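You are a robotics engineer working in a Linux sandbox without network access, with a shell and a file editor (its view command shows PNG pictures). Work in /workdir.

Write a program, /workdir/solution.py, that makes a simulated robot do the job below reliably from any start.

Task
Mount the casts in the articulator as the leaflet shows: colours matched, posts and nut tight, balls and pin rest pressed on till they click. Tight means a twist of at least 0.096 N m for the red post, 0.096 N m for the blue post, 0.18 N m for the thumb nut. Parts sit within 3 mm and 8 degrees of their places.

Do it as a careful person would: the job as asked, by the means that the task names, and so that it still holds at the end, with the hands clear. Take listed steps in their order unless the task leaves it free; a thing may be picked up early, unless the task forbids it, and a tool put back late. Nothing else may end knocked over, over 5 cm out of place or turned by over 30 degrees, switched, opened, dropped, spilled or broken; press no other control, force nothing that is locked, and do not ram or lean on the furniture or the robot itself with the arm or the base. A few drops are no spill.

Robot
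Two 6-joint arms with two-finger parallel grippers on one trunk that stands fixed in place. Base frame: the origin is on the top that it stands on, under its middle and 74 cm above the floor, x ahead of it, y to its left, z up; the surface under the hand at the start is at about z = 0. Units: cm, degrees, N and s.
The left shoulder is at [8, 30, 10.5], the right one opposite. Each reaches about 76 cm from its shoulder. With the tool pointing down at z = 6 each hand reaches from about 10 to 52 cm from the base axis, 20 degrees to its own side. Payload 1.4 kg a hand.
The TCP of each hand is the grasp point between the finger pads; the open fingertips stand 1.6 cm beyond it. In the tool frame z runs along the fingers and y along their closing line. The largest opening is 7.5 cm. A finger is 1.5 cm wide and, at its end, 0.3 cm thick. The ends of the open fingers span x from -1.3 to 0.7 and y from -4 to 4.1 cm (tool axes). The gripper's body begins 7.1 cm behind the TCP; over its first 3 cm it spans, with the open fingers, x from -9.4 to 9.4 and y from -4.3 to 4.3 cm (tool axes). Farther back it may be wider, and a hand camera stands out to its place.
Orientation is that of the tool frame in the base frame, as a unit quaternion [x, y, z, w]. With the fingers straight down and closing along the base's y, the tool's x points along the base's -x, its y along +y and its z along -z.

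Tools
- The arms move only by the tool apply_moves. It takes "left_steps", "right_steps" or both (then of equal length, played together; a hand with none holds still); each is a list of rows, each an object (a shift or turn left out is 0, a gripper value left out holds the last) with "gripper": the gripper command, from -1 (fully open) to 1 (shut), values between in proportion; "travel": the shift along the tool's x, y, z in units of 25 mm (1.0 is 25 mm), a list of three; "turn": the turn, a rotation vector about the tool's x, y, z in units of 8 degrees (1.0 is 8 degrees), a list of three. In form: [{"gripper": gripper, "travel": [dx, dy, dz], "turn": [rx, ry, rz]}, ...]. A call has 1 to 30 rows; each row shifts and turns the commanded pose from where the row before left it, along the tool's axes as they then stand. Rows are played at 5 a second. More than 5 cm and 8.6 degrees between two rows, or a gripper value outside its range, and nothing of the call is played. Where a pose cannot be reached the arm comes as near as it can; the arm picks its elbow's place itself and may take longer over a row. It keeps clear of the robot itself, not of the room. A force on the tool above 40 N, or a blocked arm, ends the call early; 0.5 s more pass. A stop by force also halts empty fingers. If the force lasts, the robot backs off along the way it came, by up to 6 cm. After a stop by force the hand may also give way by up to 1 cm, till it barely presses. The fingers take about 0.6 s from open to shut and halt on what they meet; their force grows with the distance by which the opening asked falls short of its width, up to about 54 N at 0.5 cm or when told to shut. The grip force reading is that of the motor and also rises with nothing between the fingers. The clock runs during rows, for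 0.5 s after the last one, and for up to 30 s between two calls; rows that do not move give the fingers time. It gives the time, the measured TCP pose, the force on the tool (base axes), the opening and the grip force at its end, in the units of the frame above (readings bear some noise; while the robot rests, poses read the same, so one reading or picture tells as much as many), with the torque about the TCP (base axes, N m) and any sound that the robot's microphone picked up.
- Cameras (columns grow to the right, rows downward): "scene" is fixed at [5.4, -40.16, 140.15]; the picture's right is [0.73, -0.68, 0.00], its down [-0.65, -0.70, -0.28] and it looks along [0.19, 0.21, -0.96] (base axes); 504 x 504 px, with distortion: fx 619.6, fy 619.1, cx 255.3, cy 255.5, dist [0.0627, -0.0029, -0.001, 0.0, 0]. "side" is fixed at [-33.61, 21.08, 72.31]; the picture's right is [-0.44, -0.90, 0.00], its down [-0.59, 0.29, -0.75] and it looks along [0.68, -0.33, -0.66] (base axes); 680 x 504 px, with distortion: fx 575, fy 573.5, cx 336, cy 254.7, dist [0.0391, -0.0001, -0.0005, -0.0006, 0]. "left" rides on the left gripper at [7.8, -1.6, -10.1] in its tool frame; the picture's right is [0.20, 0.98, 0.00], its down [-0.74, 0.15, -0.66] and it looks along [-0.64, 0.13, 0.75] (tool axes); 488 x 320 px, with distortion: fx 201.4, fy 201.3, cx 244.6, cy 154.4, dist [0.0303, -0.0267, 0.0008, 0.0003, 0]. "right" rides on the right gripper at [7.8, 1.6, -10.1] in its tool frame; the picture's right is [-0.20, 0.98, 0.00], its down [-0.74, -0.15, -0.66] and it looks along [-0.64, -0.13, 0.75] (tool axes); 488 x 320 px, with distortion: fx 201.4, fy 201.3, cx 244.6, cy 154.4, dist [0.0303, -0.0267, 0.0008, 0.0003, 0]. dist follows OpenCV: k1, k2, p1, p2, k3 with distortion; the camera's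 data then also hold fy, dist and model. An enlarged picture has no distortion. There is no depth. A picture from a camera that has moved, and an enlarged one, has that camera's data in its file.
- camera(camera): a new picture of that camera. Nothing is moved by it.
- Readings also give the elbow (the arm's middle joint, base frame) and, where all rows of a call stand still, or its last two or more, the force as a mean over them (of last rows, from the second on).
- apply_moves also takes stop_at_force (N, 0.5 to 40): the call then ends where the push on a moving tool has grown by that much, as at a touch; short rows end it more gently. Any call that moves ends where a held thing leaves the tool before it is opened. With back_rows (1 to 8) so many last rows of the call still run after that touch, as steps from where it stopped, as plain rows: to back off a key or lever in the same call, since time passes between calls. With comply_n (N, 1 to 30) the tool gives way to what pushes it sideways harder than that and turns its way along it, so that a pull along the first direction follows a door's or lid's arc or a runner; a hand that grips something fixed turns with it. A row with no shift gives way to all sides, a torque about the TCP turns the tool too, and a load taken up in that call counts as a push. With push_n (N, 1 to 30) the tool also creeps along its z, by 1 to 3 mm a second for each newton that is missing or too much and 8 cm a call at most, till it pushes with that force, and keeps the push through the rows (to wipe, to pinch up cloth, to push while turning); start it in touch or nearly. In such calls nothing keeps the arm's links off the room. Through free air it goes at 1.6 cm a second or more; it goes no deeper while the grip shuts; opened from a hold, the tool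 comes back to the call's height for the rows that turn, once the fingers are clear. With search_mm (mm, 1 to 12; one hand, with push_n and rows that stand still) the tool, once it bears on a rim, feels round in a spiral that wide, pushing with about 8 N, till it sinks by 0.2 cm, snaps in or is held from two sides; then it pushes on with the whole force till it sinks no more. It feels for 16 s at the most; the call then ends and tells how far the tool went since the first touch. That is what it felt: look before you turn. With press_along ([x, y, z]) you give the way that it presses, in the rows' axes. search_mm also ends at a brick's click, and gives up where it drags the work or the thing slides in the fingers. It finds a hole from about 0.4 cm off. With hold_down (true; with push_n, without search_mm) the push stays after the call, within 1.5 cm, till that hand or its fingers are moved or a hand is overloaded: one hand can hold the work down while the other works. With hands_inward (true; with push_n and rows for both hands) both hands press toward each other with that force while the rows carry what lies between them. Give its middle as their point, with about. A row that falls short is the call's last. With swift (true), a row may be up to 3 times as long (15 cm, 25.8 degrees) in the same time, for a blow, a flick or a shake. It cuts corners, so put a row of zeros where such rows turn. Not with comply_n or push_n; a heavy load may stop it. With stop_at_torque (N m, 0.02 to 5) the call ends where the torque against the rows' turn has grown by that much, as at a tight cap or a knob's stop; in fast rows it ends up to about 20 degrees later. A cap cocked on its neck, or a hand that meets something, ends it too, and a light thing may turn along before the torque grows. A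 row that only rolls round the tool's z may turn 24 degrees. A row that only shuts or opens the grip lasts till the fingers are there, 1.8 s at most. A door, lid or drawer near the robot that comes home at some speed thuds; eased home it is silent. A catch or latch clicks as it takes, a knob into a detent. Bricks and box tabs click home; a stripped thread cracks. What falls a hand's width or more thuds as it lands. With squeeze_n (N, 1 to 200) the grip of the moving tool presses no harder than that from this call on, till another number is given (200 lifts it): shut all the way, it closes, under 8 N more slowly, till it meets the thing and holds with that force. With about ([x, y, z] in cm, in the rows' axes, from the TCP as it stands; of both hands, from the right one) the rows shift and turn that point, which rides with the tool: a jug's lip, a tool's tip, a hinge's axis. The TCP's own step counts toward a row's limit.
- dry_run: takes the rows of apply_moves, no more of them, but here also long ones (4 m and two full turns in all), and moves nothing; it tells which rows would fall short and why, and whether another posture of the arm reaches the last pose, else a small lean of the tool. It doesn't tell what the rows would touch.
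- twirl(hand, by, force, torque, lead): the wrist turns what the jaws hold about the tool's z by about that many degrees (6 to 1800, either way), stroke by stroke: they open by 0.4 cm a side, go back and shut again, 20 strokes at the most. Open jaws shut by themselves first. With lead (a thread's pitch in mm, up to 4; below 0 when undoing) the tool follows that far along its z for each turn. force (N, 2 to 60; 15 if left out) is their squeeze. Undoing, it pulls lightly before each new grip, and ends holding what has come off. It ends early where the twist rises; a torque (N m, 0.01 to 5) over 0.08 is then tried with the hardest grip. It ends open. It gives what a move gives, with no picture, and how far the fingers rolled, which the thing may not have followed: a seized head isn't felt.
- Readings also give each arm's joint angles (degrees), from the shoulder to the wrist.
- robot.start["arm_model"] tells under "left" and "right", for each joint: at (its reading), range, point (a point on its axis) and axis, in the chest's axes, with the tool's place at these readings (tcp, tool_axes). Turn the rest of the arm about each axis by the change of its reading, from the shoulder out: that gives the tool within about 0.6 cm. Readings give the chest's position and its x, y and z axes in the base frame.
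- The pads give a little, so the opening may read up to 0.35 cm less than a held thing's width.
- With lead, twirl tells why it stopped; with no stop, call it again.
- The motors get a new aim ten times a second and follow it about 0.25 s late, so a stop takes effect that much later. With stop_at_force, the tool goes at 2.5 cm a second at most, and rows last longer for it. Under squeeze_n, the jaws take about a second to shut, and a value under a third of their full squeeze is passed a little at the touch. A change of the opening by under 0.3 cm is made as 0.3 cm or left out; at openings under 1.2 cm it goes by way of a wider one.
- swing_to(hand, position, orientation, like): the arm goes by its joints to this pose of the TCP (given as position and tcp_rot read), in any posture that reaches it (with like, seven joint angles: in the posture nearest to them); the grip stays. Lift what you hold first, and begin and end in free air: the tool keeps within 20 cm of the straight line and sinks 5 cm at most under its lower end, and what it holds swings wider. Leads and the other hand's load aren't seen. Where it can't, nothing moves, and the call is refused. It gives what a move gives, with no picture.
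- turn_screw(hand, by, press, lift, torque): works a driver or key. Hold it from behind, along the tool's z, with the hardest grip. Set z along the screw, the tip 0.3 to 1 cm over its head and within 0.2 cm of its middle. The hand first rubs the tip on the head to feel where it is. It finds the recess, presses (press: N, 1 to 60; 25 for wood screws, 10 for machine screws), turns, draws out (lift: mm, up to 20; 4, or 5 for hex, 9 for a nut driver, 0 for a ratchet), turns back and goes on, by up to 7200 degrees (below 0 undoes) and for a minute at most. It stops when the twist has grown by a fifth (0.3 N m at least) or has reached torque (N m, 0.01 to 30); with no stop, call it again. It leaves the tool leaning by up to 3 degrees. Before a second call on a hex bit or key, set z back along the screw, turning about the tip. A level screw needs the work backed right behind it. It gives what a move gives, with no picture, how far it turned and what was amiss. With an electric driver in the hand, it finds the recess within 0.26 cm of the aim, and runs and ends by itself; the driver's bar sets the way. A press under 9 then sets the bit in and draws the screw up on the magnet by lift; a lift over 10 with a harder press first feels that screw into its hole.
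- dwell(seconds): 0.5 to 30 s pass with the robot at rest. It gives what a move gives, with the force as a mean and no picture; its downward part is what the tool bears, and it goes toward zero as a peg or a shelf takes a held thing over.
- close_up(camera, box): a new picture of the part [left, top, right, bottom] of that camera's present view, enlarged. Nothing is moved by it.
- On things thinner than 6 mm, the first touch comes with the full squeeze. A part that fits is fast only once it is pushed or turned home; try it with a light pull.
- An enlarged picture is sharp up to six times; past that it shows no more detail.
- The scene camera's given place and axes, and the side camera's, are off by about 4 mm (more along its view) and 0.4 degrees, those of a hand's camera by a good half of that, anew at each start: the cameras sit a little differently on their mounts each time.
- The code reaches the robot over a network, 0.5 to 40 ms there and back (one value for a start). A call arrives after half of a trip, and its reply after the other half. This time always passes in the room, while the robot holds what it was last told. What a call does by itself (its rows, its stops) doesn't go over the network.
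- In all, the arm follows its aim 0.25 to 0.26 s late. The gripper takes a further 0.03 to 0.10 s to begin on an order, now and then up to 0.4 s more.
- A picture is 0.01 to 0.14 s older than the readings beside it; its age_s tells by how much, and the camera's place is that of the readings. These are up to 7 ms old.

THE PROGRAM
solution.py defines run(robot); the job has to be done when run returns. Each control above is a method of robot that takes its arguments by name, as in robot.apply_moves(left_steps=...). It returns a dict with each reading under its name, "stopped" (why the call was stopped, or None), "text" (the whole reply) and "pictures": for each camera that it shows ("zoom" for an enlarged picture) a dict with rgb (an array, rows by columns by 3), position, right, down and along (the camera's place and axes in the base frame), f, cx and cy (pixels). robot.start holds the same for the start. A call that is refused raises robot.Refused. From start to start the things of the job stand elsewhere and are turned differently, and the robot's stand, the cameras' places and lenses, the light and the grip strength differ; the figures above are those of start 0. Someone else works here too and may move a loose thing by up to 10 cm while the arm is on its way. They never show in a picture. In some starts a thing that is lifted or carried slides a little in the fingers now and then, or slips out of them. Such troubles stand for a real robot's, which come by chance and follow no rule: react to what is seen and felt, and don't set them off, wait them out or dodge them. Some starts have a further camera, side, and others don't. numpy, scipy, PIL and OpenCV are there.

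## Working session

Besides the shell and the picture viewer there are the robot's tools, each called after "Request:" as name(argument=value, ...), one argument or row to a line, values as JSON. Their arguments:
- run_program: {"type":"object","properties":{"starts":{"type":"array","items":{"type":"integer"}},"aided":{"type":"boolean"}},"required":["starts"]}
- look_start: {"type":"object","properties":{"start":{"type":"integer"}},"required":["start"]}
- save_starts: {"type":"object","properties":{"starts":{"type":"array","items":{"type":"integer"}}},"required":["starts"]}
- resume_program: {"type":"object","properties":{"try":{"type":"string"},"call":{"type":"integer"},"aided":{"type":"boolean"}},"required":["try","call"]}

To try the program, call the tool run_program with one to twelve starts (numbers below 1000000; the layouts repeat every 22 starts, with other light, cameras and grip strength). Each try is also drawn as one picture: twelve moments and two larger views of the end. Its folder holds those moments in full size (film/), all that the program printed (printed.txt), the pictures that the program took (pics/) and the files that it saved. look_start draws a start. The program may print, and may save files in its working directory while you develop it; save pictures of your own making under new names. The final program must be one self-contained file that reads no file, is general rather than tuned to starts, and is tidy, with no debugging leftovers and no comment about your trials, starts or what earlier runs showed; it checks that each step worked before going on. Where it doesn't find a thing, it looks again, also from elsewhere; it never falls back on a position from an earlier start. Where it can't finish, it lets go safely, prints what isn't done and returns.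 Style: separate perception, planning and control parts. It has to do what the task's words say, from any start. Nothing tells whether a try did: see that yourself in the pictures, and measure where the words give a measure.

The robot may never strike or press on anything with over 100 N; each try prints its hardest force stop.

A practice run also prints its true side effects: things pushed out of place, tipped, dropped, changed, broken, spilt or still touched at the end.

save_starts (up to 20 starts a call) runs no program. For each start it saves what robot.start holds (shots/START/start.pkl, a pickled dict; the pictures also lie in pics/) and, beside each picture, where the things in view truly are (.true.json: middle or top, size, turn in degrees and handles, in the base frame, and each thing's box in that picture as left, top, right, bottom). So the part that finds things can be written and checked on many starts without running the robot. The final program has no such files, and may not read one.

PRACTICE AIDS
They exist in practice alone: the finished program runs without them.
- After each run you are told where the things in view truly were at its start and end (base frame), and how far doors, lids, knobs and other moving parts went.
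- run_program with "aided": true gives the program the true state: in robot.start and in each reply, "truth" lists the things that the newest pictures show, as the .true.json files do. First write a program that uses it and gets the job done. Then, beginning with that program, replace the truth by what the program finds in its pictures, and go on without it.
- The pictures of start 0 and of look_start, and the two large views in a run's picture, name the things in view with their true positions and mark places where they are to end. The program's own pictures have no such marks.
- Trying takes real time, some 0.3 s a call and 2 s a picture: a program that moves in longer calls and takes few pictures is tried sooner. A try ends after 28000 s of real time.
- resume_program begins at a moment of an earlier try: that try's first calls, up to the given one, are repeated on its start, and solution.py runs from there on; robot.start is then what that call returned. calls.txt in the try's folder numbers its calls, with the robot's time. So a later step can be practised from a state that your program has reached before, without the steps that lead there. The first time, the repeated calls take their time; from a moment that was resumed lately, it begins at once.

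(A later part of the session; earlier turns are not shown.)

```bash
cd /workdir && cat src/f_planner.py src/f_steps.py
```

```text
# ======================================================================================
# Planning: grips and moves
# ======================================================================================

PAD = np.array([(x, 0, z) for z in np.arange(1.6, -1.6, -0.1) for x in np.arange(0.5, max(-1.5, -2.3 + 0.81 * z) - 0.01, -0.1)])


@dataclass
class Grip:
    """A pose of the tool in a part's frame, the part's width between the pads, and a penalty.

    With a skew the hand comes turned about the upright, and the closing fingers turn the part.
    """
    pose: np.ndarray
    width: float
    cost: float = 0.0
    spare: float = 1.3
    skew: float = 0.0

    @property
    def opening(self):
        return min(self.width + self.spare, FULL_OPENING)

    def on(self, T):
        """Where the tool goes for this grip on a part at the pose T."""
        tool = T @ self.pose
        return turned(tool, rot(self.skew * Z), tool[:3, 3])


def grips_at(centre, heights, width, yaws=(0,), tilts=range(-50, 51, 10), cost=0.0):
    """Grips whose pads close on an upright line of a part, between two heights.

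    At yaw 0 they close along the part's y. A tilt turns the tool about its closing line.
    """
    out = []
    for tilt in tilts:
        lean = DOWN @ rot(tilt * DEG * Y)
        pad = PAD @ lean.T
        lift = heights[0] - pad[:, 2].min()
        ahead = -pad[pad[:, 2] + lift < heights[1] + 0.01, 0].mean() if tilt else 0.0
        out += [Grip(flat_pose(*centre, yaw * DEG) @ pose((ahead, 0, lift), lean), width, cost) for yaw in yaws]
    return out


def side_grips(heights, width):
    """Grips on a round part that lies on its side, with the fingertips just clear of the table."""
    out = []
    for tilt in (45, 50, 55, 60, 70, 80, 90, 100, 110, 120, 130, 135):
        for side in (1, -1):
            lean = DOWN @ rot(side * tilt * DEG * Y)
            pad = PAD @ lean.T
            ahead = -side * (width / 2 - 0.2 - (-side * pad[:, 0]).max())
            touching = pad[np.abs(pad[:, 0] + ahead) < 0.1, 2]
            lift = max(np.mean(heights) - touching.mean(), (heights[0] - pad[:, 2].min()) if tilt < 90 else -np.inf)
            out.append(Grip(pose((ahead, 0, lift), lean), width, 0.3))
    return out


def tip_presses(centre, radius):
    """Poses in which the nearly shut fingertips bear on a ball, or with radius 0 on a flat top."""
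    out = []
    for tilt in range(-20, 21, 5):
        lean = DOWN @ rot(tilt * DEG * Y)
        tip = (-0.25 - 0.75 * np.sign(tilt) * (radius == 0), 0, 1.6 + 0.9 * radius)
        out.append(Grip(pose(centre - lean @ tip, lean), 0.0, abs(tilt) / 10, 0.6))
    return out


def both_ways(*yaws):
    return [yaw + half for yaw in yaws for half in (0, 180)]


def cast_grips(heights):
    slanted = [g for s in (-1, 1) for g in grips_at((-0.51 * s, 0.14), heights, 6.5, both_ways(52 * s), cost=0.5)]
    return grips_at((0, 0), heights, 5.6, both_ways(0)) + grips_at((0, 1.4), heights, 6.65, both_ways(90), cost=0.5) + slanted


ANY_YAW = range(0, 360, 15)
GRIPS = {
    "red post": grips_at((0, 0), (4.2, 6.7), 1.8, tilts=range(-70, 71, 10)) + side_grips((4.2, 6.7), 1.8),
    "beam": grips_at((0, 0), (0.15, 1.0), 2.2),
    "red ball": grips_at((0, 0), (0.25, 1.3), 1.8) + side_grips((0.15, 1.3), 1.8),
    "green plate": grips_at((0, 0), (0.2, 1.0), 5.6, ANY_YAW),
    "pin rest": grips_at((0, 0), (0.25, 1.2), 3.0),
    "lower cast": cast_grips((0.9, 2.3)),
    "wax bite": grips_at((0, -0.2), (0.15, 1.0), 5.1, both_ways(0)) + grips_at((0, 0.9), (0.15, 1.0), 6.6, both_ways(90), cost=0.5),
    "upper cast": cast_grips((2.0, 3.7)),
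    "upper arm": grips_at((0, 2.6), (0.45, 1.2), 2.4, both_ways(90)),
    "incisal pin": grips_at((0, 0), (10.0, 11.6), 1.4, tilts=range(-70, 71, 10)) + side_grips((10.0, 11.6), 1.4),
    "thumb nut": grips_at((0, 0), (0.3, 1.6), 2.8),
}
GRIPS.update({"blue post": GRIPS["red post"], "blue ball": GRIPS["red ball"], "orange plate": GRIPS["green plate"]})
OFF_CENTRE_GRIPS = {
    "upper arm": [g for x in (-2.7, 2.7) for g in grips_at((x, 5.78), (0.45, 1.2), 2.4, both_ways(0))],
    "beam": [g for x in (-3.5, 3.5) for g in grips_at((x, 0), (0.15, 1.0), 2.2)],
}
SCREW_GRIPS = {name: grips_at((0, 0), heights, width, tilts=range(-20, 21, 5)) for name, heights, width in (
    ("red post", (4.2, 6.7), 1.8), ("blue post", (4.2, 6.7), 1.8), ("thumb nut", (0.3, 1.6), 2.8))}
PRESSES = {"red ball": tip_presses(1.88 * Z, 0.7), "blue ball": tip_presses(1.88 * Z, 0.7), "pin rest": tip_presses(1.2 * Z, 0)}


def alike(name, T):
    """The turns about its own z that leave a part at the pose T as it is; on its side, y ends level."""
    if name not in ROUND_PARTS:
        yaws = np.array([0, np.pi][:1 + (name == "beam")])
    elif lies(T):
        yaws = np.arctan2(T[2, 1], T[2, 0]) + np.array([0, np.pi])
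    else:
        yaws = np.array(ANY_YAW) * DEG - yaw_of(T)
    return pose(rotation=rot(yaws[:, None] * Z))


def solid_box(solid, margin):
    """The centre, half sizes and corner radius of a box around a solid."""
    halves = np.ptp(solid.corners, axis=0) / 2
    corners = np.abs(solid.corners - solid.centre)[:, :2]
    rounding = max(r for r in np.linspace(0, halves[:2].min(), 9)
                   if norm(np.maximum(corners - halves[:2] + r, 0)).max() < r + 0.06)
    return solid.centre, halves + margin, rounding + margin


def box_balls(centre, halves, rounding):
    radius = max(halves.min(), 0.6)
    inner = np.maximum(halves - radius, 0)
    places = np.array(list(itertools.product(*(np.linspace(-h, h, int(np.ceil(h / radius)) + 1) for h in inner))))
    flat = np.maximum(np.abs(places[:, :2]) - halves[:2] + rounding, 0)
    excess = np.maximum(norm(flat) - max(rounding - radius, 0), 0) * (rounding > radius)
    places[:, :2] -= np.sign(places[:, :2]) * unit(flat) * excess[:, None]
    return np.c_[centre + places, np.full(len(places), radius)]


BOXES = {name: [solid_box(s, 0.4 * (name in SCENERY)) for s in shape.solids] for name, shape in SHAPES.items()}
BALLS = {name: np.vstack([box_balls(*box) for box in boxes]) for name, boxes in BOXES.items() if name not in SCENERY}


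PARKINGS = np.array([(-15, -22, 106, 75, 90, 0), (-45, -22, 106, 75, 90, 0), (-60, 15, 80, 60, 90, 0)]) * DEG
RELAY_COST = 3.0


@dataclass
class Leg:
    """One carry: the hand, its grip, the pose to put the part in, and whether that is its seat."""
    side: str
    grip: Grip
    goal: np.ndarray
    cost: float
    last: bool = False


class Planner:
    """Finds postures, routes and grips that keep clear of everything that is known."""

    def __init__(self, belief, eyes):
        self.belief, self.eyes, self.working = belief, eyes, None
        self.obstacles = [(pose((0, 0, 40)), (4, 4, 40), 4), (pose((0, 0, 5)), (6, 6, 6), 6)]
        self.parking, self.restless, self.random = PARKINGS[0], 0.0, np.random.default_rng(0)

    def with_any_parking(self, plan):
        """What a way of planning finds with the idle arm parked as little aside as will do."""
        for self.parking in PARKINGS:
            found = plan()
            if found is not None:
                return found
        self.parking = PARKINGS[0]
        return None

    def held(self, side):
        return [n for n in SHAPES if self.belief.root(n) == side]

    def load(self, side):
        """Balls that fill what a hand holds, in tool axes."""
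        loads = [placed_balls(self.belief.frames[n].pose, BALLS[n]) for n in self.held(side)]
        return np.vstack(loads) if loads else None

    def room(self, side, moved=None, parked=False):
        """What one arm has to keep clear of, now or once the other is parked; moved gives other poses for some things."""
        poses = {n: self.belief.pose(n) for n in self.belief.known(SHAPES) if self.belief.root(n) is None}
        poses.update(moved or {})
        boxes = [(T @ pose(centre), halves, rounding) for n, T in poses.items() if T is not None
                 for centre, halves, rounding in BOXES[n]]
        for other, hand in self.belief.hands.items():
            boxes.append((pose(hand.chain.foot), (3.8, 10.3, 1.0), 0.5))
            if other != side:
                boxes.append((pose(hand.chain.foot + (0, 0, 7)), (5.5, 5.5, 8), 5.5))
                balls = arm_balls(hand, other, self.parking if parked else hand.joints, FULL_OPENING)
                boxes += [(pose(b[:3]), (b[3] + 4,) * 3, b[3] + 4) for b in balls[balls[:, 3] > 0.75][::2]]
        return Room(boxes + self.obstacles)

    def clearance(self, side, room, joints, opening, load=None, table=0.0):
        balls = arm_balls(self.belief.hands[side], side, joints, opening, load)
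        own = Room([(pose(self.belief.hands[side].chain.foot + (0, 0, 6)), (5, 5, 8), 5)])
        return np.minimum(room.clearance(balls, table), own.clearance(balls[:, 12:], np.inf))

    def route(self, side, goal, opening):
        """Postures that lead the arm, with what it holds, to the posture goal."""
        hand, room, load = self.belief.hands[side], self.room(side), self.load(side)
        if self.clearance(side, room, goal[None], opening, load)[0] < -0.5:
            raise Trouble(f"something is in the {side} arm's way")

        def draw(random):
            for reach in (0.15, 0.3, 0.5, 0.9, 1.3):
                low, high = np.minimum(hand.joints, goal) - reach, np.maximum(hand.joints, goal) + reach
                yield from hand.chain.within(random.uniform(low, high, (60, 6)), 3 * DEG)

        for margin in (2.5, 1.2):
            route = find_route(hand.joints, goal, lambda q: self.clearance(side, room, q, opening, load), draw, margin)
            if route is not None:
                return np.array(route)
        raise Trouble(f"the {side} arm finds no free way")

    def eased(self, side, T):
        """The posture for a pose, with the tool leaning outward as far as the wrist needs it."""
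        hand = self.belief.hands[side]
        axis = unit(np.cross(T[:3, 3] - hand.chain.foot, Z))
        joints, slack = hand.joints_for(np.array([turned(T, rot(a * DEG * axis), T[:3, 3]) for a in range(0, 50, 3)]))
        return joints[np.argmax(slack > 2 * DEG)] if slack.max() > 2 * DEG else None

    def tool_costs(self, side, tools, openings, room, lift):
        """How bad each pose of the tool is for a hand that comes to it from above; inf where it won't do."""
        hand = self.belief.hands[side]
        costs = np.full(len(tools), np.inf)
        use = np.flatnonzero(tools[:, 2, 2] < -0.2)
        if not len(use):
            return costs
        ways = [hand.joints_for(shifted(tools[use], height * Z)) for height in (0, lift)]
        slack = np.min([s for _, s in ways], 0)
        for opening in np.unique(openings[use][slack > 1.5 * DEG]):
            pick = np.flatnonzero((slack > 1.5 * DEG) & (openings[use] == opening))
            low, high = (q[pick] for q, _ in ways)
            free = self.clearance(side, room, low, opening, table=0.45)
            for share in (0.5, 1):
                still = free > 0.15
                if still.any():
                    free[still] = np.minimum(free[still], self.clearance(side, room, (low + share * (high - low))[still], opening))
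            costs[use[pick]] = np.where(free > 0.15, 0.5 / free.clip(0.1) + 6 * DEG / slack[pick], np.inf)
        return costs + np.arccos(-tools[:, 2, 2].clip(-1, 1)) / (40 * DEG)

    def grip_costs(self, side, name, grips, T, lift, among=None):
        """For each grip on a part at the pose T: how bad it is, and the best turn of it about the part."""
        turns = alike(name, T)
        among = np.arange(len(grips)) if among is None else np.flatnonzero(among)
        tools = T @ turns @ np.array([grips[k].pose for k in among])[:, None]
        openings = np.repeat([grips[k].opening for k in among], len(turns))
        costs = np.full((len(grips), len(turns)), np.inf)
        room = self.room(side, {name: T}, parked=True)
        costs[among] = self.tool_costs(side, tools.reshape(-1, 4, 4), openings, room, lift).reshape(len(among), -1)
        costs += self.restless * self.random.random(costs.shape[0])[:, None]
        return costs.min(1) + [g.cost / 2 for g in grips], turns[costs.argmin(1)]

    def viewpoint(self, side, target, roll, distance=10):
        """A free posture from which a hand's camera sees a point, with the tool rolled by that much."""
        hand, room = self.belief.hands[side], self.room(side, parked=True)
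        outward = np.arctan2(*(target - hand.chain.foot)[1::-1])
        for farther, lean in itertools.product((0, 4, 8, 14, 20), (10, 20, 30, 0, 40, 50, -10)):
            R = rot(outward * Z) @ rot(-lean * DEG * Y) @ DOWN @ rot(roll * DEG * Z)
            joints, slack = hand.joints_for(pose(target - R @ (2, 0, distance + farther), R))
            if slack > 3 * DEG and self.clearance(side, room, joints[None], FULL_OPENING)[0] > 4:
                return joints
        return None

    def aside(self, side, joints, opening):
        """A free posture like this one, but with the camera swung round the tool for a second view."""
        hand = self.belief.hands[side]
        rolls = np.outer(np.array([55, 45, 35]) * DEG, [1, -1]).ravel() * np.sign(hand.joints[5] - joints[5] + 1e-6)
        postures = joints + np.outer(rolls, np.eye(6)[5])
        free = self.clearance(side, self.room(side), postures, opening, self.load(side))
        fine = (free > 1.2) & (hand.chain.slack(postures) > 1.5 * DEG)
        return postures[fine.argmax()] if fine.any() else None

    def approach(self, name, grips):
        """The hand and the grip that come best to just over a part, or None."""
        raised = [replace(g, pose=shifted(g.pose, 0.6 * Z)) for g in grips]
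        ways = {side: self.grip_costs(side, name, raised, self.belief.pose(name), 0.5) for side in SIDES}
        side = min(SIDES, key=lambda s: ways[s][0].min() + self.change_cost(s))
        costs, turns = ways[side]
        k = costs.argmin()
        return (side, replace(grips[k], pose=turns[k] @ grips[k].pose)) if np.isfinite(costs[k]) else None

    def change_cost(self, side):
        return 0.0 if side == self.working else 0.5

    def sweep(self, name, T, grips):
        """The hand, the grip and the angle of the longest clockwise stroke that turns a part at T."""
        yaws = -np.arange(0, 720, 6) * DEG
        turns = pose(rotation=rot(yaws[:, None] * Z))
        strokes = []
        for side, grip in itertools.product(SIDES, grips):
            room = self.room(side, {name: T}, parked=True)
            costs = self.tool_costs(side, T @ turns[:60] @ grip.pose, np.full(60, grip.opening), room, 0.6)
            fine = np.tile(costs < 4.5, 2)
            for first in np.flatnonzero(fine[:60] & ~np.roll(fine, 1)[:60]):
                count = np.argmin(fine[first:])
                worth = min(count, 34) * (1 - 0.12 * (costs[(first + np.arange(count)) % 60].mean() + self.change_cost(side)))
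                first, count = first + max(count - 34, 0) // 2, min(count, 34)
                strokes.append((worth, side, replace(grip, pose=turns[first] @ grip.pose), (count - 1) * 6 * DEG))
        return max(strokes, key=lambda s: s[0])[1:] if strokes else None

    def handy_spots(self, name, sides, near):
        """A few free places on the table (x, y) for a part, where these hands reach well."""
        spots = grid_of([(14, -45), (52, 46)], 3.0)
        balls = np.c_[spots, np.full(len(spots), 1.0), np.full(len(spots), SHAPES[name].radius)][:, None]
        free = np.min([self.room(side, {name: None}, True).clearance(balls, np.inf) for side in sides], 0)
        awkward = np.mean([np.abs(norm(spots - self.belief.hands[side].chain.foot[:2]) - 34) for side in sides], 0)
        order = np.argsort(awkward - 2 * free + 0.05 * norm(spots - near[:2]))
        return spread_out(spots[order][free[order] > 2.5], 7, 5)

    def transfer(self, name, T, goal, lift, drop):
        """The first leg of a part's way from T to its goal: straight there, or to a rest on the table for a new grip."""
        grips = GRIPS[name]
        takes = {side: self.grip_costs(side, name, grips, T, lift) for side in SIDES}
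        gives = {side: self.grip_costs(side, name, grips, goal, drop) for side in SIDES}

        def leg(side, take, give, to):
            costs = take[0] + give[0]
            k = costs.argmin()
            grip = replace(grips[k], pose=take[1][k] @ grips[k].pose)
            return Leg(side, grip, to @ give[1][k] @ inverse(take[1][k]), costs[k], to is goal)

        plans = [[leg(side, takes[side], gives[side], goal)] for side in SIDES]

        def cost(plan):
            return sum(one.cost for one in plan) + RELAY_COST * (len(plan) - 1) + self.change_cost(plan[0].side)

        for first, second in sorted(itertools.product(SIDES, SIDES), key=lambda p: takes[p[0]][0].min() + gives[p[1]][0].min()):
            floor = takes[first][0].min() + gives[second][0].min() + RELAY_COST + 2
            for spot in self.handy_spots(name, (first, second), goal[:3, 3]):
                if min(map(cost, plans)) <= floor + 1:
                    break
                for rest in resting_poses(name, T, spot):
                    put = self.grip_costs(first, name, grips, rest, 1.5, np.isfinite(takes[first][0]))
                    if np.isfinite(put[0].min()):
                        again = self.grip_costs(second, name, grips, rest, 1.5, np.isfinite(gives[second][0]))
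                        plans.append([leg(first, takes[first], put, rest), leg(second, again, gives[second], goal)])
        best = min(plans, key=cost)
        return best[0] if np.isfinite(cost(best)) else None

    def put_away(self, side, name, grip):
        """Legs that take a part in this grip to handy places on the table, the best first."""
        T, room, legs = self.belief.pose(name), self.room(side, {name: None}, True), []
        unspun = flat_pose(0, 0, np.arctan2(grip.pose[0, 1], grip.pose[1, 1]) * (name in ROUND_PARTS))
        for spot in self.handy_spots(name, [side], T[:3, 3]):
            for rest in resting_poses(name, T, spot):
                rests = rest @ alike(name, rest) @ unspun
                costs = self.tool_costs(side, rests @ grip.pose, np.full(len(rests), grip.opening), room, 1.5)
                legs.append(Leg(side, grip, rests[costs.argmin()], costs.min()))
        return sorted((leg for leg in legs if np.isfinite(leg.cost)), key=lambda leg: leg.cost)

    def bring_nearer(self, name, T, goal, lift, drop):
        """A leg that takes a part, by whatever grip reaches it, to a place from where it can go on; or None."""
        grips = [replace(g, pose=turn @ g.pose, skew=skew * DEG, spare=g.spare + abs(skew) / 20, cost=g.cost + abs(skew) / 10)
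                 for turn in alike(name, T) for g in GRIPS[name] + OFF_CENTRE_GRIPS.get(name, [])
                 for skew in range(-30, 31, 10) if not skew or lies(T) or name not in ROUND_PARTS]
        tools, openings = np.array([g.on(T) for g in grips]), np.array([g.opening for g in grips])
        costs = np.array([self.tool_costs(side, tools, openings, self.room(side, parked=True), lift) for side in SIDES])
        costs += [g.cost + self.restless * self.random.random() for g in grips]
        best = zip(*np.unravel_index(np.argsort(costs, None)[:min(np.isfinite(costs).sum(), 3)], costs.shape))
        legs = (leg for hand, k in best for leg in self.put_away(SIDES[hand], name, grips[k])[:24:2])
        return next((leg for leg in legs if self.transfer(name, leg.goal, goal, 1.5, drop)), None)

    def next_leg(self, step, seat):
        task = step.name, self.belief.pose(step.name), seat, step.lift, step.entry + 0.7
        leg = self.with_any_parking(lambda: self.transfer(*task)) or self.with_any_parking(lambda: self.bring_nearer(*task))
        if leg is None:
            raise Trouble(f"no hand can bring the {step.name} to its place")
        return leg


def spread_out(spots, apart, count):
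    """The first few of the spots that lie this far apart."""
    out = []
    for spot in spots:
        if len(out) < count and all(norm(spot - other) >= apart for other in out):
            out.append(spot)
    return out


def resting_poses(name, T, spot):
    """The poses in which a part that is now at T may be left at a spot on the table."""
    yaws = np.arange(0, 360, 45) * DEG
    standing = [flat_pose(*spot, yaw) for yaw in yaws[:1 if name in ROUND_PARTS else 4 if name == "beam" else 8]]
    lying = [lying_pose(name, *spot, yaw) for yaw in yaws]
    return lying if name == "incisal pin" else standing + lying * bool(lies(T) and name in ROUND_PARTS)


# ======================================================================================
# Planning: the leaflet's steps
# ======================================================================================


@dataclass
class Step:
    """How one part goes on. Its seat is given in the base's frame, and the heights count from there.

    The part first meets what it goes onto at the height entry, and sinks to the height rest;
    it may be let go so much higher as it falls by itself. One that is screwed goes on by so many
    turns, till it bears the twist (N m).
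    """
    name: str
    seat: tuple
    onto: tuple
    entry: float
    rest: float = 0.0
    falls: float = 0.25
    lift: float = 1.5
    squeeze: float = 20.0
    pressed: bool = False
    turns: int = 0
    twist: float = 0.0


STEPS = [
    Step("blue post", (5.5, 5.8, 1.5), ("base",), 1.2, 0.42, lift=2.0, squeeze=25, turns=4, twist=0.096),
    Step("red post", (-5.5, 5.8, 1.5), ("base",), 1.2, 0.42, lift=2.0, squeeze=25, turns=4, twist=0.096),
    Step("beam", (0, 5.8, 8.3), ("base", "red post", "blue post"), 2.0, squeeze=30),
    Step("blue ball", (5.5, 5.8, 9.3), ("blue post", "beam"), 1.0, 0.2, 0.55, squeeze=35, pressed=True),
    Step("red ball", (-5.5, 5.8, 9.3), ("red post", "beam"), 1.0, 0.2, 0.55, squeeze=35, pressed=True),
    Step("green plate", (0, 0, 1.5), ("base",), 0.6),
    Step("pin rest", (0, -6.8, 1.5), ("base",), 0.7, 0.2, pressed=True),
    Step("lower cast", (0, 0, 2.5), ("green plate",), 0.6),
    Step("wax bite", (0, 0.55, 5.8), ("lower cast",), 0.5, squeeze=4),
    Step("upper cast", (0, 0, 6.4), ("wax bite", "lower cast"), 0.7),
    Step("orange plate", (0, 0, 10.15), ("upper cast",), 0.6),
    Step("upper arm", (0, 0, 10.85), ("orange plate", "red ball", "blue ball"), 2.1, squeeze=40),
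    Step("incisal pin", (0, -6.8, 2.7), ("upper arm",), 9.6, lift=3.5, squeeze=30),
    Step("thumb nut", (0, 0, 12.05), ("orange plate", "upper arm"), 1.15, 0.57, turns=6, twist=0.18),
]
SEATS = {"base": np.eye(4)} | {step.name: pose(step.seat) for step in STEPS}
```

```bash
cd /workdir && cat src/g_arm.py src/h_skills.py
```

```text
# ======================================================================================
# Control: moving one arm
# ======================================================================================

FRICTION = np.array([0.15, 0.33, 0.33, 0.33, 0.22, 0.18]) * DEG
STIFFNESS = np.array([80, 80, 80, 10, 10, 10]) * 100.0


class Trouble(Exception):
    """A step that did not work out."""


class Unseen(Trouble):
    """A thing is not where it was believed to be."""

    def __init__(self, name):
        super().__init__(f"the {name} is not where it was")
        self.name = name


def rows_between(A, B, shift=4.8, turn=8.4 * DEG):
    """Rows of apply_moves that take the commanded pose from A to B."""
    distance, angle = gap(A, B)
    way = between(A, B, np.linspace(0, 1, int(max(distance / shift, angle / turn)) + 2))
    return [{"travel": (s[:3] / 2.5).tolist(), "turn": (s[3:] / (8 * DEG)).tolist()}
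            for s in step_of(inverse(way[:-1]) @ way[1:])]


class Arm:
    """Moves one hand to true poses, in spite of the errors of its readings and of friction."""

    def __init__(self, robot, side, belief, eyes):
        self.robot, self.side, self.belief, self.eyes = robot, side, belief, eyes
        self.hand = belief.hands[side]
        self.chain, self.reading = self.hand.chain, robot.start
        self.aim, self.droop = reading_pose(robot.start, side), np.zeros(6)
        self.aim_known = False

    @property
    def pose(self):
        return self.hand.pose

    @property
    def opening(self):
        return self.reading[f"{self.side}_grip_width"]

    @property
    def force(self):
        return np.array(self.reading.get(f"{self.side}_mean force", self.reading[f"{self.side}_contact_force"]))

    @property
    def twist(self):
        """The torque about the upright that works against a clockwise turn, with the joints' friction in it."""
        return self.reading[f"{self.side}_wrist_torque"][2]

    def call(self, control, **arguments):
        try:
            self.reading = getattr(self.robot, control)(**arguments)
        except self.robot.Refused as refusal:
            self.lose_aim()
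            raise Trouble(f"the robot refused a move: {refusal}") from refusal
        for side in SIDES:
            self.belief.follow(side, reading_pose(self.reading, side))
            self.eyes.openings[side] = self.reading[f"{side}_grip_width"]
        if self.reading["stopped"] or "out of reach" in self.reading["text"]:
            self.lose_aim()
        if "left the tool" in (self.reading["stopped"] or ""):
            raise Trouble(f"a part slipped out of the {self.side} hand")
        return self.reading

    def lose_aim(self):
        """After a stop or a control that moves by itself, the commanded pose is only roughly known."""
        self.aim, self.aim_known = self.chain.forward(self.hand.joints + self.droop), False

    def regain_aim(self):
        if not self.aim_known:
            self.aim = self.chain.forward(self.chain.within(self.hand.joints + self.droop))
            with contextlib.suppress(Trouble):
                self.call("swing_to", hand=self.side, position=self.aim[:3, 3].tolist(),
                          orientation=Rotation.from_matrix(self.aim[:3, :3]).as_quat().tolist())
                self.aim_known = True

    def command(self, postures, gripper=None, **options):
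        """Command these postures one after the other; tells whether all of them were played."""
        aims = [self.aim, *self.chain.forward(self.chain.within(np.array(postures)))]
        rows = [(row, b) for a, b in zip(aims, aims[1:]) for row in rows_between(a, b)]
        for first in range(0, len(rows), 30):
            steps = [row if gripper is None else dict(row, gripper=gripper) for row, _ in rows[first:first + 30]]
            self.aim = aims[-1]
            if self.call("apply_moves", **{f"{self.side}_steps": steps}, **options)["stopped"]:
                return False
        return True

    def _lead(self, goal):
        """The readings at which the joints are truly at goal, and how far the command must lead them."""
        way = goal - self.hand.joints - self.hand.play
        goal = goal - np.clip(self.hand.play - 5 * way, -self.hand.PLAY, self.hand.PLAY)
        return goal, self.droop + np.clip(2.3 * (goal - self.hand.joints), -FRICTION, FRICTION)

    def travel(self, route, opening=None):
        """Follow a route of postures through free air."""
        self.regain_aim()
        way = np.vstack([route[:1]] + [joint_way(a, b, 0.5)[1:] for a, b in zip(route, route[1:])])
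        poses = self.chain.forward(way)
        steps = step_of(inverse(poses[:-1]) @ poses[1:])
        effort = np.r_[0, np.cumsum(np.maximum(norm(steps[:, :3]) / 4.2, norm(steps[:, 3:]) / (7.6 * DEG)) + 1e-6)]
        paces = np.convolve(np.ones(int(effort[-1]) + 1), (0.3, 0.4, 0.3))
        marks = np.cumsum(paces) * effort[-1] / paces.sum()
        postures = np.array([np.interp(marks, effort, column) for column in way.T]).T
        lead = self.droop + np.clip(np.diff(postures, axis=0, prepend=way[:1]), -FRICTION, FRICTION)
        if not self.command(postures + lead, None if opening is None else gripper_value(opening)):
            raise Trouble(f"the {self.side} arm was stopped on its way: {self.reading['stopped']}")

    def glide(self, T, pace=1.0, learn=True, **options):
        """Move straight to the true pose T, by pace cm a row at most."""
        distance, angle = gap(self.pose, T)
        count = int(max(distance / pace, angle / (4 * DEG))) + 1
        way = self.hand.joints_for(between(self.pose, T, np.arange(1, count + 1) / count))[0]
        goal, lead = self._lead(way[-1])
        done = self.command(way + (goal - way[-1]) + lead, **options)
        if done and learn:
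            self.droop += 0.45 * np.clip(goal - self.hand.joints, -0.6 * DEG, 0.6 * DEG)
        return done

    def _give(self, joints, at, force):
        """How far the command must lie beyond postures for a point of the tool to push down with a force."""
        return -force * self.chain.rates(joints + self.hand.joint_errors(joints), at)[..., 2, :] / STIFFNESS

    def trace(self, way, push=0.0, **options):
        """Follow true poses that lie a row apart, pushing down with a force."""
        postures = self.hand.joints_for(way)[0]
        lead = self.droop + np.clip(2 * np.diff(postures, axis=0), -FRICTION, FRICTION)
        return self.command(postures[1:] + lead + self._give(postures[1:], (0, 0, 0), push), **options)

    def bear_down(self, T, at, force):
        """Aim at the true pose T, and so far beyond it that a point of the tool pushes down with that force."""
        joints = self.hand.joints_for(T)[0]
        return self.command([joints + self.droop + self._give(joints, at, force)] * 2)

    def settle(self, T, at=(0, 0, 0), within=(0.06, 0.15), tries=5, pace=1.0):
        """Glide till a point of the tool is where T puts it, within a level and an upright tolerance."""
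        for _ in range(tries):
            miss = point(T, at) - point(self.pose, at)
            if norm(miss[:2]) < within[0] and abs(miss[2]) < within[1] and gap(self.pose, T)[1] < 0.8 * DEG:
                return True
            if not self.glide(T, pace):
                raise Trouble(f"the {self.side} hand met something: {self.reading['stopped']}")
        return False

    def fingers(self, opening, **options):
        return self.call("apply_moves", **{f"{self.side}_steps": [{"gripper": gripper_value(opening)}]}, **options)


def gripper_value(opening):
    return float(np.clip(1 - 2 * opening / FULL_OPENING, -1, 1))
# ======================================================================================
# Control: taking, placing, screwing and pressing
# ======================================================================================

PITCH = 0.1
UNWIND, WRIST_FRICTION = 75 * DEG, 0.08
LOOKOUT_SPOTS = np.array([(20, 8), (38, 10), (30, 32), (8, 10), (55, 15), (55, 40), (25, 52), (-2, 14)], float)
TIP = (-0.25, 0, 1.6)
PECKS = 0.14 * np.array([(0, 0), (0, 0), (1, 0), (-1, 0), (0, 1), (0, -1), (2, 0), (-2, 0), (1, 1), (-1, -1), (1, -1), (-1, 1)])


class Bench:
    """The robot at its table, with the skills that the job is made of."""

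    def __init__(self, robot):
        self.belief = Belief()
        for side in SIDES:
            chain = Chain(robot.start["arm_model"][side], np.array(robot.start["chest position"]))
            self.belief.add_hand(side, chain, reading_pose(robot.start, side))
        self.eyes = Eyes(robot, self.belief)
        self.finder = Finder(self.belief, self.eyes)
        self.planner = Planner(self.belief, self.eyes)
        self.arms = {side: Arm(robot, side, self.belief, self.eyes) for side in SIDES}
        self.calibrated, self.turned, self.leg = set(), {}, None

    def go(self, arm, joints, opening=None):
        if joints is None:
            raise Trouble(f"the {arm.side} arm does not reach there")
        arm.travel(self.planner.route(arm.side, joints, max(arm.opening, opening or 0)), opening)
        for name in self.planner.held(arm.side):
            self.loosen_in_hand(name, (0.02, 0.005, 0.02), (0.1, 0.5, 0.1))

    def park(self, arm, posture):
        if norm(arm.hand.joints - posture) > 5 * DEG:
            self.go(arm, posture)

    def use(self, side):
        """Get one arm ready for work: the other one out of its way, and its own errors measured."""
        arm = self.arms[side]
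        self.park(self.arms[SIDES[side == "left"]], self.planner.parking)
        self.planner.working = side
        if side not in self.calibrated and self.belief.known(["base"]):
            self.calibrate(arm)
        return arm

    def calibrate(self, arm):
        for roll in (0, 60, -60):
            joints = self.planner.viewpoint(arm.side, point(self.belief.pose("base"), SHAPES["base"].centre), roll)
            if joints is not None:
                self.go(arm, joints, FULL_OPENING)
                if not self.eyes.look(arm.side, ["base"])["base"].good and not roll:
                    raise Unseen("base")
        self.calibrated.add(arm.side)

    def lookouts(self):
        """Move the arms from one posture to the next; yields the camera that each one gives a new view."""
        yield "scene"
        if self.planner.working:
            yield self.planner.working
        for posture in PARKINGS[:2]:
            for arm in self.arms.values():
                self.park(arm, posture)
            yield "scene"
        for arm in self.arms.values():
            self.park(arm, PARKINGS[0] + np.eye(6)[0] * 45 * DEG)
            yield "scene"
            self.park(arm, PARKINGS[0])
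        for side in SIDES:
            for x, y in LOOKOUT_SPOTS * (1, 1 if side == "left" else -1):
                arm = self.use(side)
                joints = self.planner.viewpoint(side, np.array([x, y, 0.0]), 0, 18)
                if joints is not None:
                    self.go(arm, joints)
                    yield side

    def find(self, names):
        """Search for things till all are found but for mere scenery."""
        for name in names:
            self.belief.lose(name)
        for camera in self.lookouts():
            names = self.finder.search(camera, names)
            if not set(names) - set(SCENERY[1:]):
                return
        if set(names) - set(SCENERY):
            raise Trouble(f"not found: {', '.join(names)}")

    def loosen_in_hand(self, name, shift, turn):
        """Allow for a slide of a held part, given along the tool's axes."""
        back = adjoint(inverse(self.belief.frames[name].pose))
        self.belief.loosen(name, back @ spread(shift, turn) @ back.T)

    def sight(self, arm, name):
        """Look at a part that is to be taken; where it does not plainly match, search the hand's whole view for it."""
        fit, T = self.eyes.look(arm.side, [name])[name], self.belief.pose(name)
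        if fit.match < SURE_MATCH and self.belief.frames[name].parent is None:
            if self.finder.search(arm.side, [name]):
                self.rest_on_table(name, T, T)
                fit = self.eyes.look(arm.side, [name])[name]
            elif min(norm(self.belief.pose(name)[:3, 3] - T[:3, 3]) + 5 * gap(self.belief.pose(name), T @ turn)[1] for turn in alike(name, T)) > 2:
                raise Trouble(f"the {name} lies otherwise than was thought")
            else:
                return
        if not fit.good:
            raise Unseen(name)

    def reach_for(self, arm, name, grip, lift):
        """Bring the open fingers around a part, looking at it on the way."""
        def aim(height=0.0):
            return shifted(grip.on(self.belief.pose(name)), height * Z)

        over = self.corners(name)[:, 2].max() - carry(aim(), PAD)[:, 2].min()
        above = self.planner.eased(arm.side, aim(over + 2.5))
        aside = None if above is None else self.planner.aside(arm.side, above, grip.opening)
        if aside is not None:
            self.go(arm, aside, grip.opening)
            self.eyes.look(arm.side, [name])
        self.go(arm, self.planner.eased(arm.side, aim(over + 2.5)), grip.opening)
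        self.sight(arm, name)
        arm.glide(aim(max(min(lift, over + 0.4), 0.6)), 1.5)
        self.eyes.look(arm.side, [name])
        arm.settle(aim(), within=(0.12, 0.1))
        self.eyes.look(arm.side, [name])
        arm.settle(aim(), within=(0.15, 0.12))

    def take(self, arm, step, grip):
        name = step.name
        lift = step.lift if self.belief.frames[name].parent else 1.5
        if self.belief.frames[name].parent == "base":
            lift = step.entry + 0.7
        self.reach_for(arm, name, grip, lift)
        arm.fingers(0, squeeze_n=step.squeeze)
        if abs(arm.opening - grip.width) > grip.spare / 2:
            raise Trouble(f"the fingers missed the {name}")
        self.belief.hang(name, arm.side)
        self.loosen_in_hand(name, (0.04, 0.15, 0.03), (1.5, 0.7, 3.0))
        if grip.skew:
            self.belief.put(name, arm.side, inverse(grip.pose), spread(0.1, abs(grip.skew) / DEG / 3))
        arm.glide(shifted(arm.pose, lift * Z))
        self.eyes.look(arm.side, [name])

    def tool_for(self, name, T):
        """Where the hand has to be for the part that it holds to be at T."""
        return T @ inverse(self.belief.frames[name].pose)

    def watch(self, arm, name, onto, wide=False):
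        """Look at a held part and at what it goes onto."""
        foot = self.belief.pose(name)[:3, 3]
        around = foot + level(circle(10.0 if wide else 3.0), -min(foot[2], 5.0 if wide else 1.5))
        return self.eyes.look(arm.side, [name, *onto], np.vstack([self.corners(name), around]))

    def corners(self, name):
        return carry(self.belief.pose(name), SHAPES[name].corners)

    def hold_at(self, arm, name, T, within=0.06, tries=3):
        return arm.settle(self.tool_for(name, T), self.belief.frames[name].pose[:3, 3], (within, 0.15), tries)

    def line_up(self, arm, name, onto, goal, height):
        """Hold a part that high over its goal, till the cameras agree."""
        for attempt in range(4):
            self.hold_at(arm, name, shifted(goal(), height * Z))
            self.watch(arm, name, onto)
            if attempt == 0:
                self.eyes.look("scene", [name, *onto], np.vstack([self.corners(name), self.corners("base")]))
            miss = step_of(inverse(goal()) @ self.belief.pose(name))
            if norm(miss[:2]) < 0.08 and norm(miss[3:]) < 1.2 * DEG:
                return

    def height(self, name, goal):
        return self.belief.pose(name)[2, 3] - goal()[2, 3]

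    def sink(self, arm, step, goal, aside):
        """Lower a part under a light push till it stops; returns its height then."""
        name, stalls = step.name, 0
        height = self.height(name, goal)
        while height > step.rest + 0.1:
            inside = height < step.entry - 0.3
            here = (self.belief.pose(name)[:3, 3] - goal()[:3, 3]) * (1, 1, 0)
            stride = (0.5 if stalls else 1.5) if inside else max(height - step.entry, 0) + 0.5
            target = (here / 2 if inside else aside) + max(height - stride, step.rest - 0.3) * Z
            arm.glide(self.tool_for(name, shifted(goal(), target)), 0.3, learn=False)
            self.loosen_in_hand(name, 0.02, 0.5)
            self.watch(arm, name, step.onto)
            before, height = height, self.height(name, goal)
            stalls = stalls + 1 if height > before - 0.1 else 0
            held_up = height > target[2] + 0.3 and abs(height - step.entry) < 0.2
            if held_up or stalls > (2 if inside and height > step.rest + step.falls else 0):
                break
        return height

    def lower(self, arm, step, goal):
        """Line a held part up over its goal and lower it; where it lands on a rim, try around that spot."""
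        name = step.name
        self.go(arm, self.planner.eased(arm.side, self.tool_for(name, shifted(goal(), (step.entry + 2.5) * Z))))
        fits = self.watch(arm, name, step.onto, wide=True)
        if not any(fits[n].good for n in fits if self.belief.root(n) is None and n in self.finder.family("base")):
            raise Unseen("base")
        arm.glide(self.tool_for(name, shifted(goal(), (step.entry + 0.7) * Z)))
        self.watch(arm, name, step.onto, wide=True)
        for peck in PECKS:
            away = unit((goal()[:3, 3] - self.belief.pose(f"{arm.side} camera")[:3, 3]) * (1, 1, 0))
            aside = peck[0] * away + peck[1] * np.cross(Z, away)
            self.line_up(arm, name, step.onto, lambda: shifted(goal(), aside), step.entry + 0.3)
            height = self.sink(arm, step, goal, aside)
            if height < step.rest + step.falls:
                return
            if abs(height - step.entry) < 0.3:
                self.correct_height(name, "base", step.entry - 0.05 - height)
            arm.glide(shifted(arm.pose, (step.entry + 0.4 - height) * Z), learn=False)
        raise Trouble(f"the {name} does not go on")

    def set_down(self, arm, name, T):
        """Stand or lay a held part on the table."""
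        self.go(arm, self.planner.eased(arm.side, self.tool_for(name, shifted(T, 2.0 * Z))))
        self.watch(arm, name, ())
        self.hold_at(arm, name, shifted(T, 0.8 * Z), 0.2, 2)
        for depth in (0.3, 0.7, 1.1):
            arm.glide(self.tool_for(name, shifted(T, -depth * Z)), 0.3, learn=False)
            if self.height(name, lambda: T) > 0.3 - depth:
                break
        self.correct_height(name, None, -self.height(name, lambda: T))

    def correct_height(self, name, support, by):
        """Take in that a held part, which bears on something, is so much higher than was believed."""
        T, slope = self.belief.relative(name, support)[0], np.r_[self.belief.pose(name)[2, :3], 0, 0, 0]
        self.belief.absorb([(name, support, shifted(T, by * Z), np.outer(slope, slope) / 0.1 ** 2, np.zeros(6))])

    def let_go(self, arm, name, grip, parent, T):
        """Open the fingers, so that the part comes to rest at the height and the lean of the pose T."""
        belief = self.belief
        arm.fingers(grip.opening)
        belief.hang(name, parent)
        fall = max(belief.pose(name)[2, 3] - T[2, 3], 0)
        belief.frames[name].pose = shifted(belief.frames[name].pose, -fall * Z)
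        belief.loosen(name, spread((0.1, 0.1, 0.06 + fall / 2), (1.5, 1.5, 2.0 * (name not in ROUND_PARTS))))
        self.rise(arm, self.corners(name)[:, 2].max() - carry(arm.pose, PAD)[:, 2].min() + 1.0)

    def rise(self, arm, height):
        joints = self.planner.eased(arm.side, shifted(arm.pose, height * Z))
        arm.glide(shifted(arm.pose, height * Z) if joints is None else arm.hand.true_pose(joints))

    def seat(self, step):
        """Where a part belongs: on what it goes onto, as that truly stands."""
        base, under = self.belief.pose("base"), step.onto[0]
        foot = np.add(step.seat, step.entry * Z)
        astray = point(self.belief.pose(under) @ inverse(SEATS[under]), foot) - point(base, foot)
        if under in ROUND_PARTS:
            astray = point(self.belief.pose(under), (0, 0, foot[2] - SEATS[under][2, 3])) - point(base, foot)
        return shifted(base @ SEATS[step.name], astray * (1, 1, 0))

    def rest_on_table(self, name, T, like):
        """Believe a part to be about at T, with the height and the lean of the pose like."""
        T = pose((*T[:2, 3], like[2, 3]), rot(yaw_of(T @ inverse(like)) * Z) @ like[:3, :3])
        self.belief.put(name, None, T, spread(0.01, 0.1))
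        self.belief.stir(name, 0.3, 3)

    def leave(self, name, leg):
        """Put a held part down on the table."""
        arm = self.use(leg.side)
        self.set_down(arm, name, leg.goal)
        self.let_go(arm, name, leg.grip, None, leg.goal)
        self.rest_on_table(name, self.belief.pose(name), leg.goal)
        self.eyes.look(arm.side, [name])

    def fetch(self, step):
        """Get a part into a grip in which it can go to its seat."""
        for _ in range(4):
            self.leg = leg = self.planner.next_leg(step, self.seat(step))
            self.take(self.use(leg.side), step, leg.grip)
            if leg.last:
                return
            self.leave(step.name, leg)
        raise Trouble(f"no good grip on the {step.name}")

    def place(self, step):
        """Put the held part on its seat, and make sure that it is there."""
        name, arm = step.name, self.use(self.leg.side)
        turn = flat_pose(0, 0, yaw_of(inverse(self.seat(step)) @ self.leg.goal))
        if name not in ROUND_PARTS:
            turn = min(alike(name, np.eye(4)), key=lambda one: gap(one, turn)[1])
        self.lower(arm, step, lambda: self.seat(step) @ turn)
        self.let_go(arm, name, self.leg.grip, "base", shifted(self.seat(step), step.rest * Z))
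        self.check_seated(arm.side, step)

    def astray(self, step):
        """How far a part is off its seat: sideways, in height and by its turn."""
        T = inverse(self.seat(step)) @ self.belief.pose(step.name)
        turns = [flat_pose(0, 0, yaw_of(T))] if step.name in ROUND_PARTS else alike(step.name, T)
        return norm(T[:2, 3]), T[2, 3], min(gap(T, turn)[1] for turn in turns)

    def check_seated(self, camera, step):
        name = step.name
        fit = self.eyes.look(camera, [name, *step.onto], self.corners(name))[name]
        aside, height, turn = self.astray(step)
        if fit.match < 0.3:
            raise Unseen(name)
        if aside > 0.4 or height > step.rest + 0.4 or turn > 8 * DEG:
            raise Trouble(f"the {name} does not sit right")
        self.bed_in(step, step.rest)

    def bed_in(self, step, height):
        """Take in that a part stands upright over its seat, at this height."""
        T = shifted(self.seat(step), height * Z)
        T = T @ flat_pose(0, 0, yaw_of(inverse(T) @ self.belief.pose(step.name)))
        self.belief.insist(step.name, "base", inverse(self.belief.pose("base")) @ T, 0.08, (0.7, 0.7, 90))

    def thread(self, step):
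        """The pose of a part on its thread, with the base's axes."""
        return pose(self.belief.pose(step.name)[:3, 3], self.belief.pose("base")[:3, :3])

    def stroke(self, arm, step, grip, angle, squeeze, push=0.0, back=0.0):
        """Grip a part, turn it clockwise and then back a little, let go and return; gives the twist met."""
        name, frame = step.name, self.thread(step)

        def turn(start, end, sunk, push=0.0):
            angles = np.linspace(start, end, int(abs(end - start) / (8 * DEG)) + 2)
            way = frame @ pose(np.outer(angles * PITCH / TURN + sunk, -Z), rot(np.outer(angles, -Z))) @ grip.pose
            if not arm.trace(way, push):
                raise Trouble(f"the hand was stopped while it turned the {name}")

        arm.fingers(0, squeeze_n=squeeze)
        if abs(arm.opening - grip.width) > 0.6:
            raise Unseen(name)
        turn(0, angle, 0.08, push)
        twist = arm.twist
        if back:
            turn(angle, angle - back, 0.08)
        self.turned[name] += angle - back
        arm.fingers(grip.opening)
        turn(angle - back, 0, -0.02)
        self.belief.loosen(name, spread((0.02, 0.02, 0.08), (0.2, 0.2, 0)))
        self.belief.stir("base", 0.05, 0.5)
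        self.watch(arm, name, step.onto)
        self.bed_in(step, step.rest * max(1 - self.turned[name] / (step.turns * TURN), 0))
        arm.settle(self.thread(step) @ grip.pose, within=(0.15, 0.15), tries=2)
        return twist

    def screw(self, step):
        """Run a part down its thread, then turn it with the hardest grip till the twist has risen enough twice.

        The nut drags the loose stack round with it: a turn back undoes that, and a push keeps it from coming back.
        """
        name, on_stack = step.name, step.onto[0] != "base"
        way = self.planner.with_any_parking(lambda: self.planner.sweep(name, self.thread(step), SCREW_GRIPS[name]))
        if way is None:
            raise Trouble(f"no hand can turn the {name}")
        side, grip, reach = way
        arm = self.use(side)
        self.reach_for(arm, name, replace(grip, pose=inverse(self.belief.pose(name)) @ self.thread(step) @ grip.pose), 0.6)
        run = (step.turns - 0.5) * TURN - self.turned.setdefault(name, 0.0)
        count = int(np.ceil(run / reach))
        free = [self.stroke(arm, step, grip, run / count, 20, back=min(UNWIND, run / count) * (on_stack and k == count - 1))
                for k in range(count)]
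        friction, tight = np.median(free or [WRIST_FRICTION]), 0
        while tight < 2 and self.turned[name] < (step.turns + 3) * TURN:
            twist = self.stroke(arm, step, grip, min(reach, 50 * DEG) if tight else reach, 200, 8.0 * on_stack)
            tight += twist - friction > step.twist
        self.rise(arm, self.corners(name)[:, 2].max() - carry(arm.pose, PAD)[:, 2].min() + 1.0)
        if not tight:
            self.turned[name] = (step.turns - 1) * TURN
            raise Trouble(f"the {name} does not get tight")

    def press(self, step):
        """Press a part down with the fingertips, harder and harder till it clicks."""
        name = step.name
        way = self.planner.with_any_parking(lambda: self.planner.approach(name, PRESSES[name]))
        if way is None:
            raise Trouble(f"no hand can press the {name}")
        side, grip = way
        arm = self.use(side)

        def aim(height):
            return shifted(self.belief.pose(name) @ grip.pose, height * Z)

        self.go(arm, self.planner.eased(side, aim(2.5)), grip.opening)
        self.eyes.look(side, [name, *step.onto], self.corners(name))
        for height in (0.5, 0.3):
            arm.settle(aim(height), TIP, (0.1, 0.15), 3)
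            self.eyes.look(side, [name, *step.onto], self.corners(name))
        clicked = False
        for force in range(0, 37, 4):
            went = arm.bear_down(aim(-0.2), TIP, force)
            clicked = "heard" in arm.reading and bool(arm.reading["heard"])
            if clicked or not went:
                break
        arm.regain_aim()
        self.rise(arm, 2.5)
        if not clicked:
            raise Trouble(f"the {name} did not click")
        self.belief.loosen(name, spread((0, 0, 0.3), 0))
        self.bed_in(step, 0)
```

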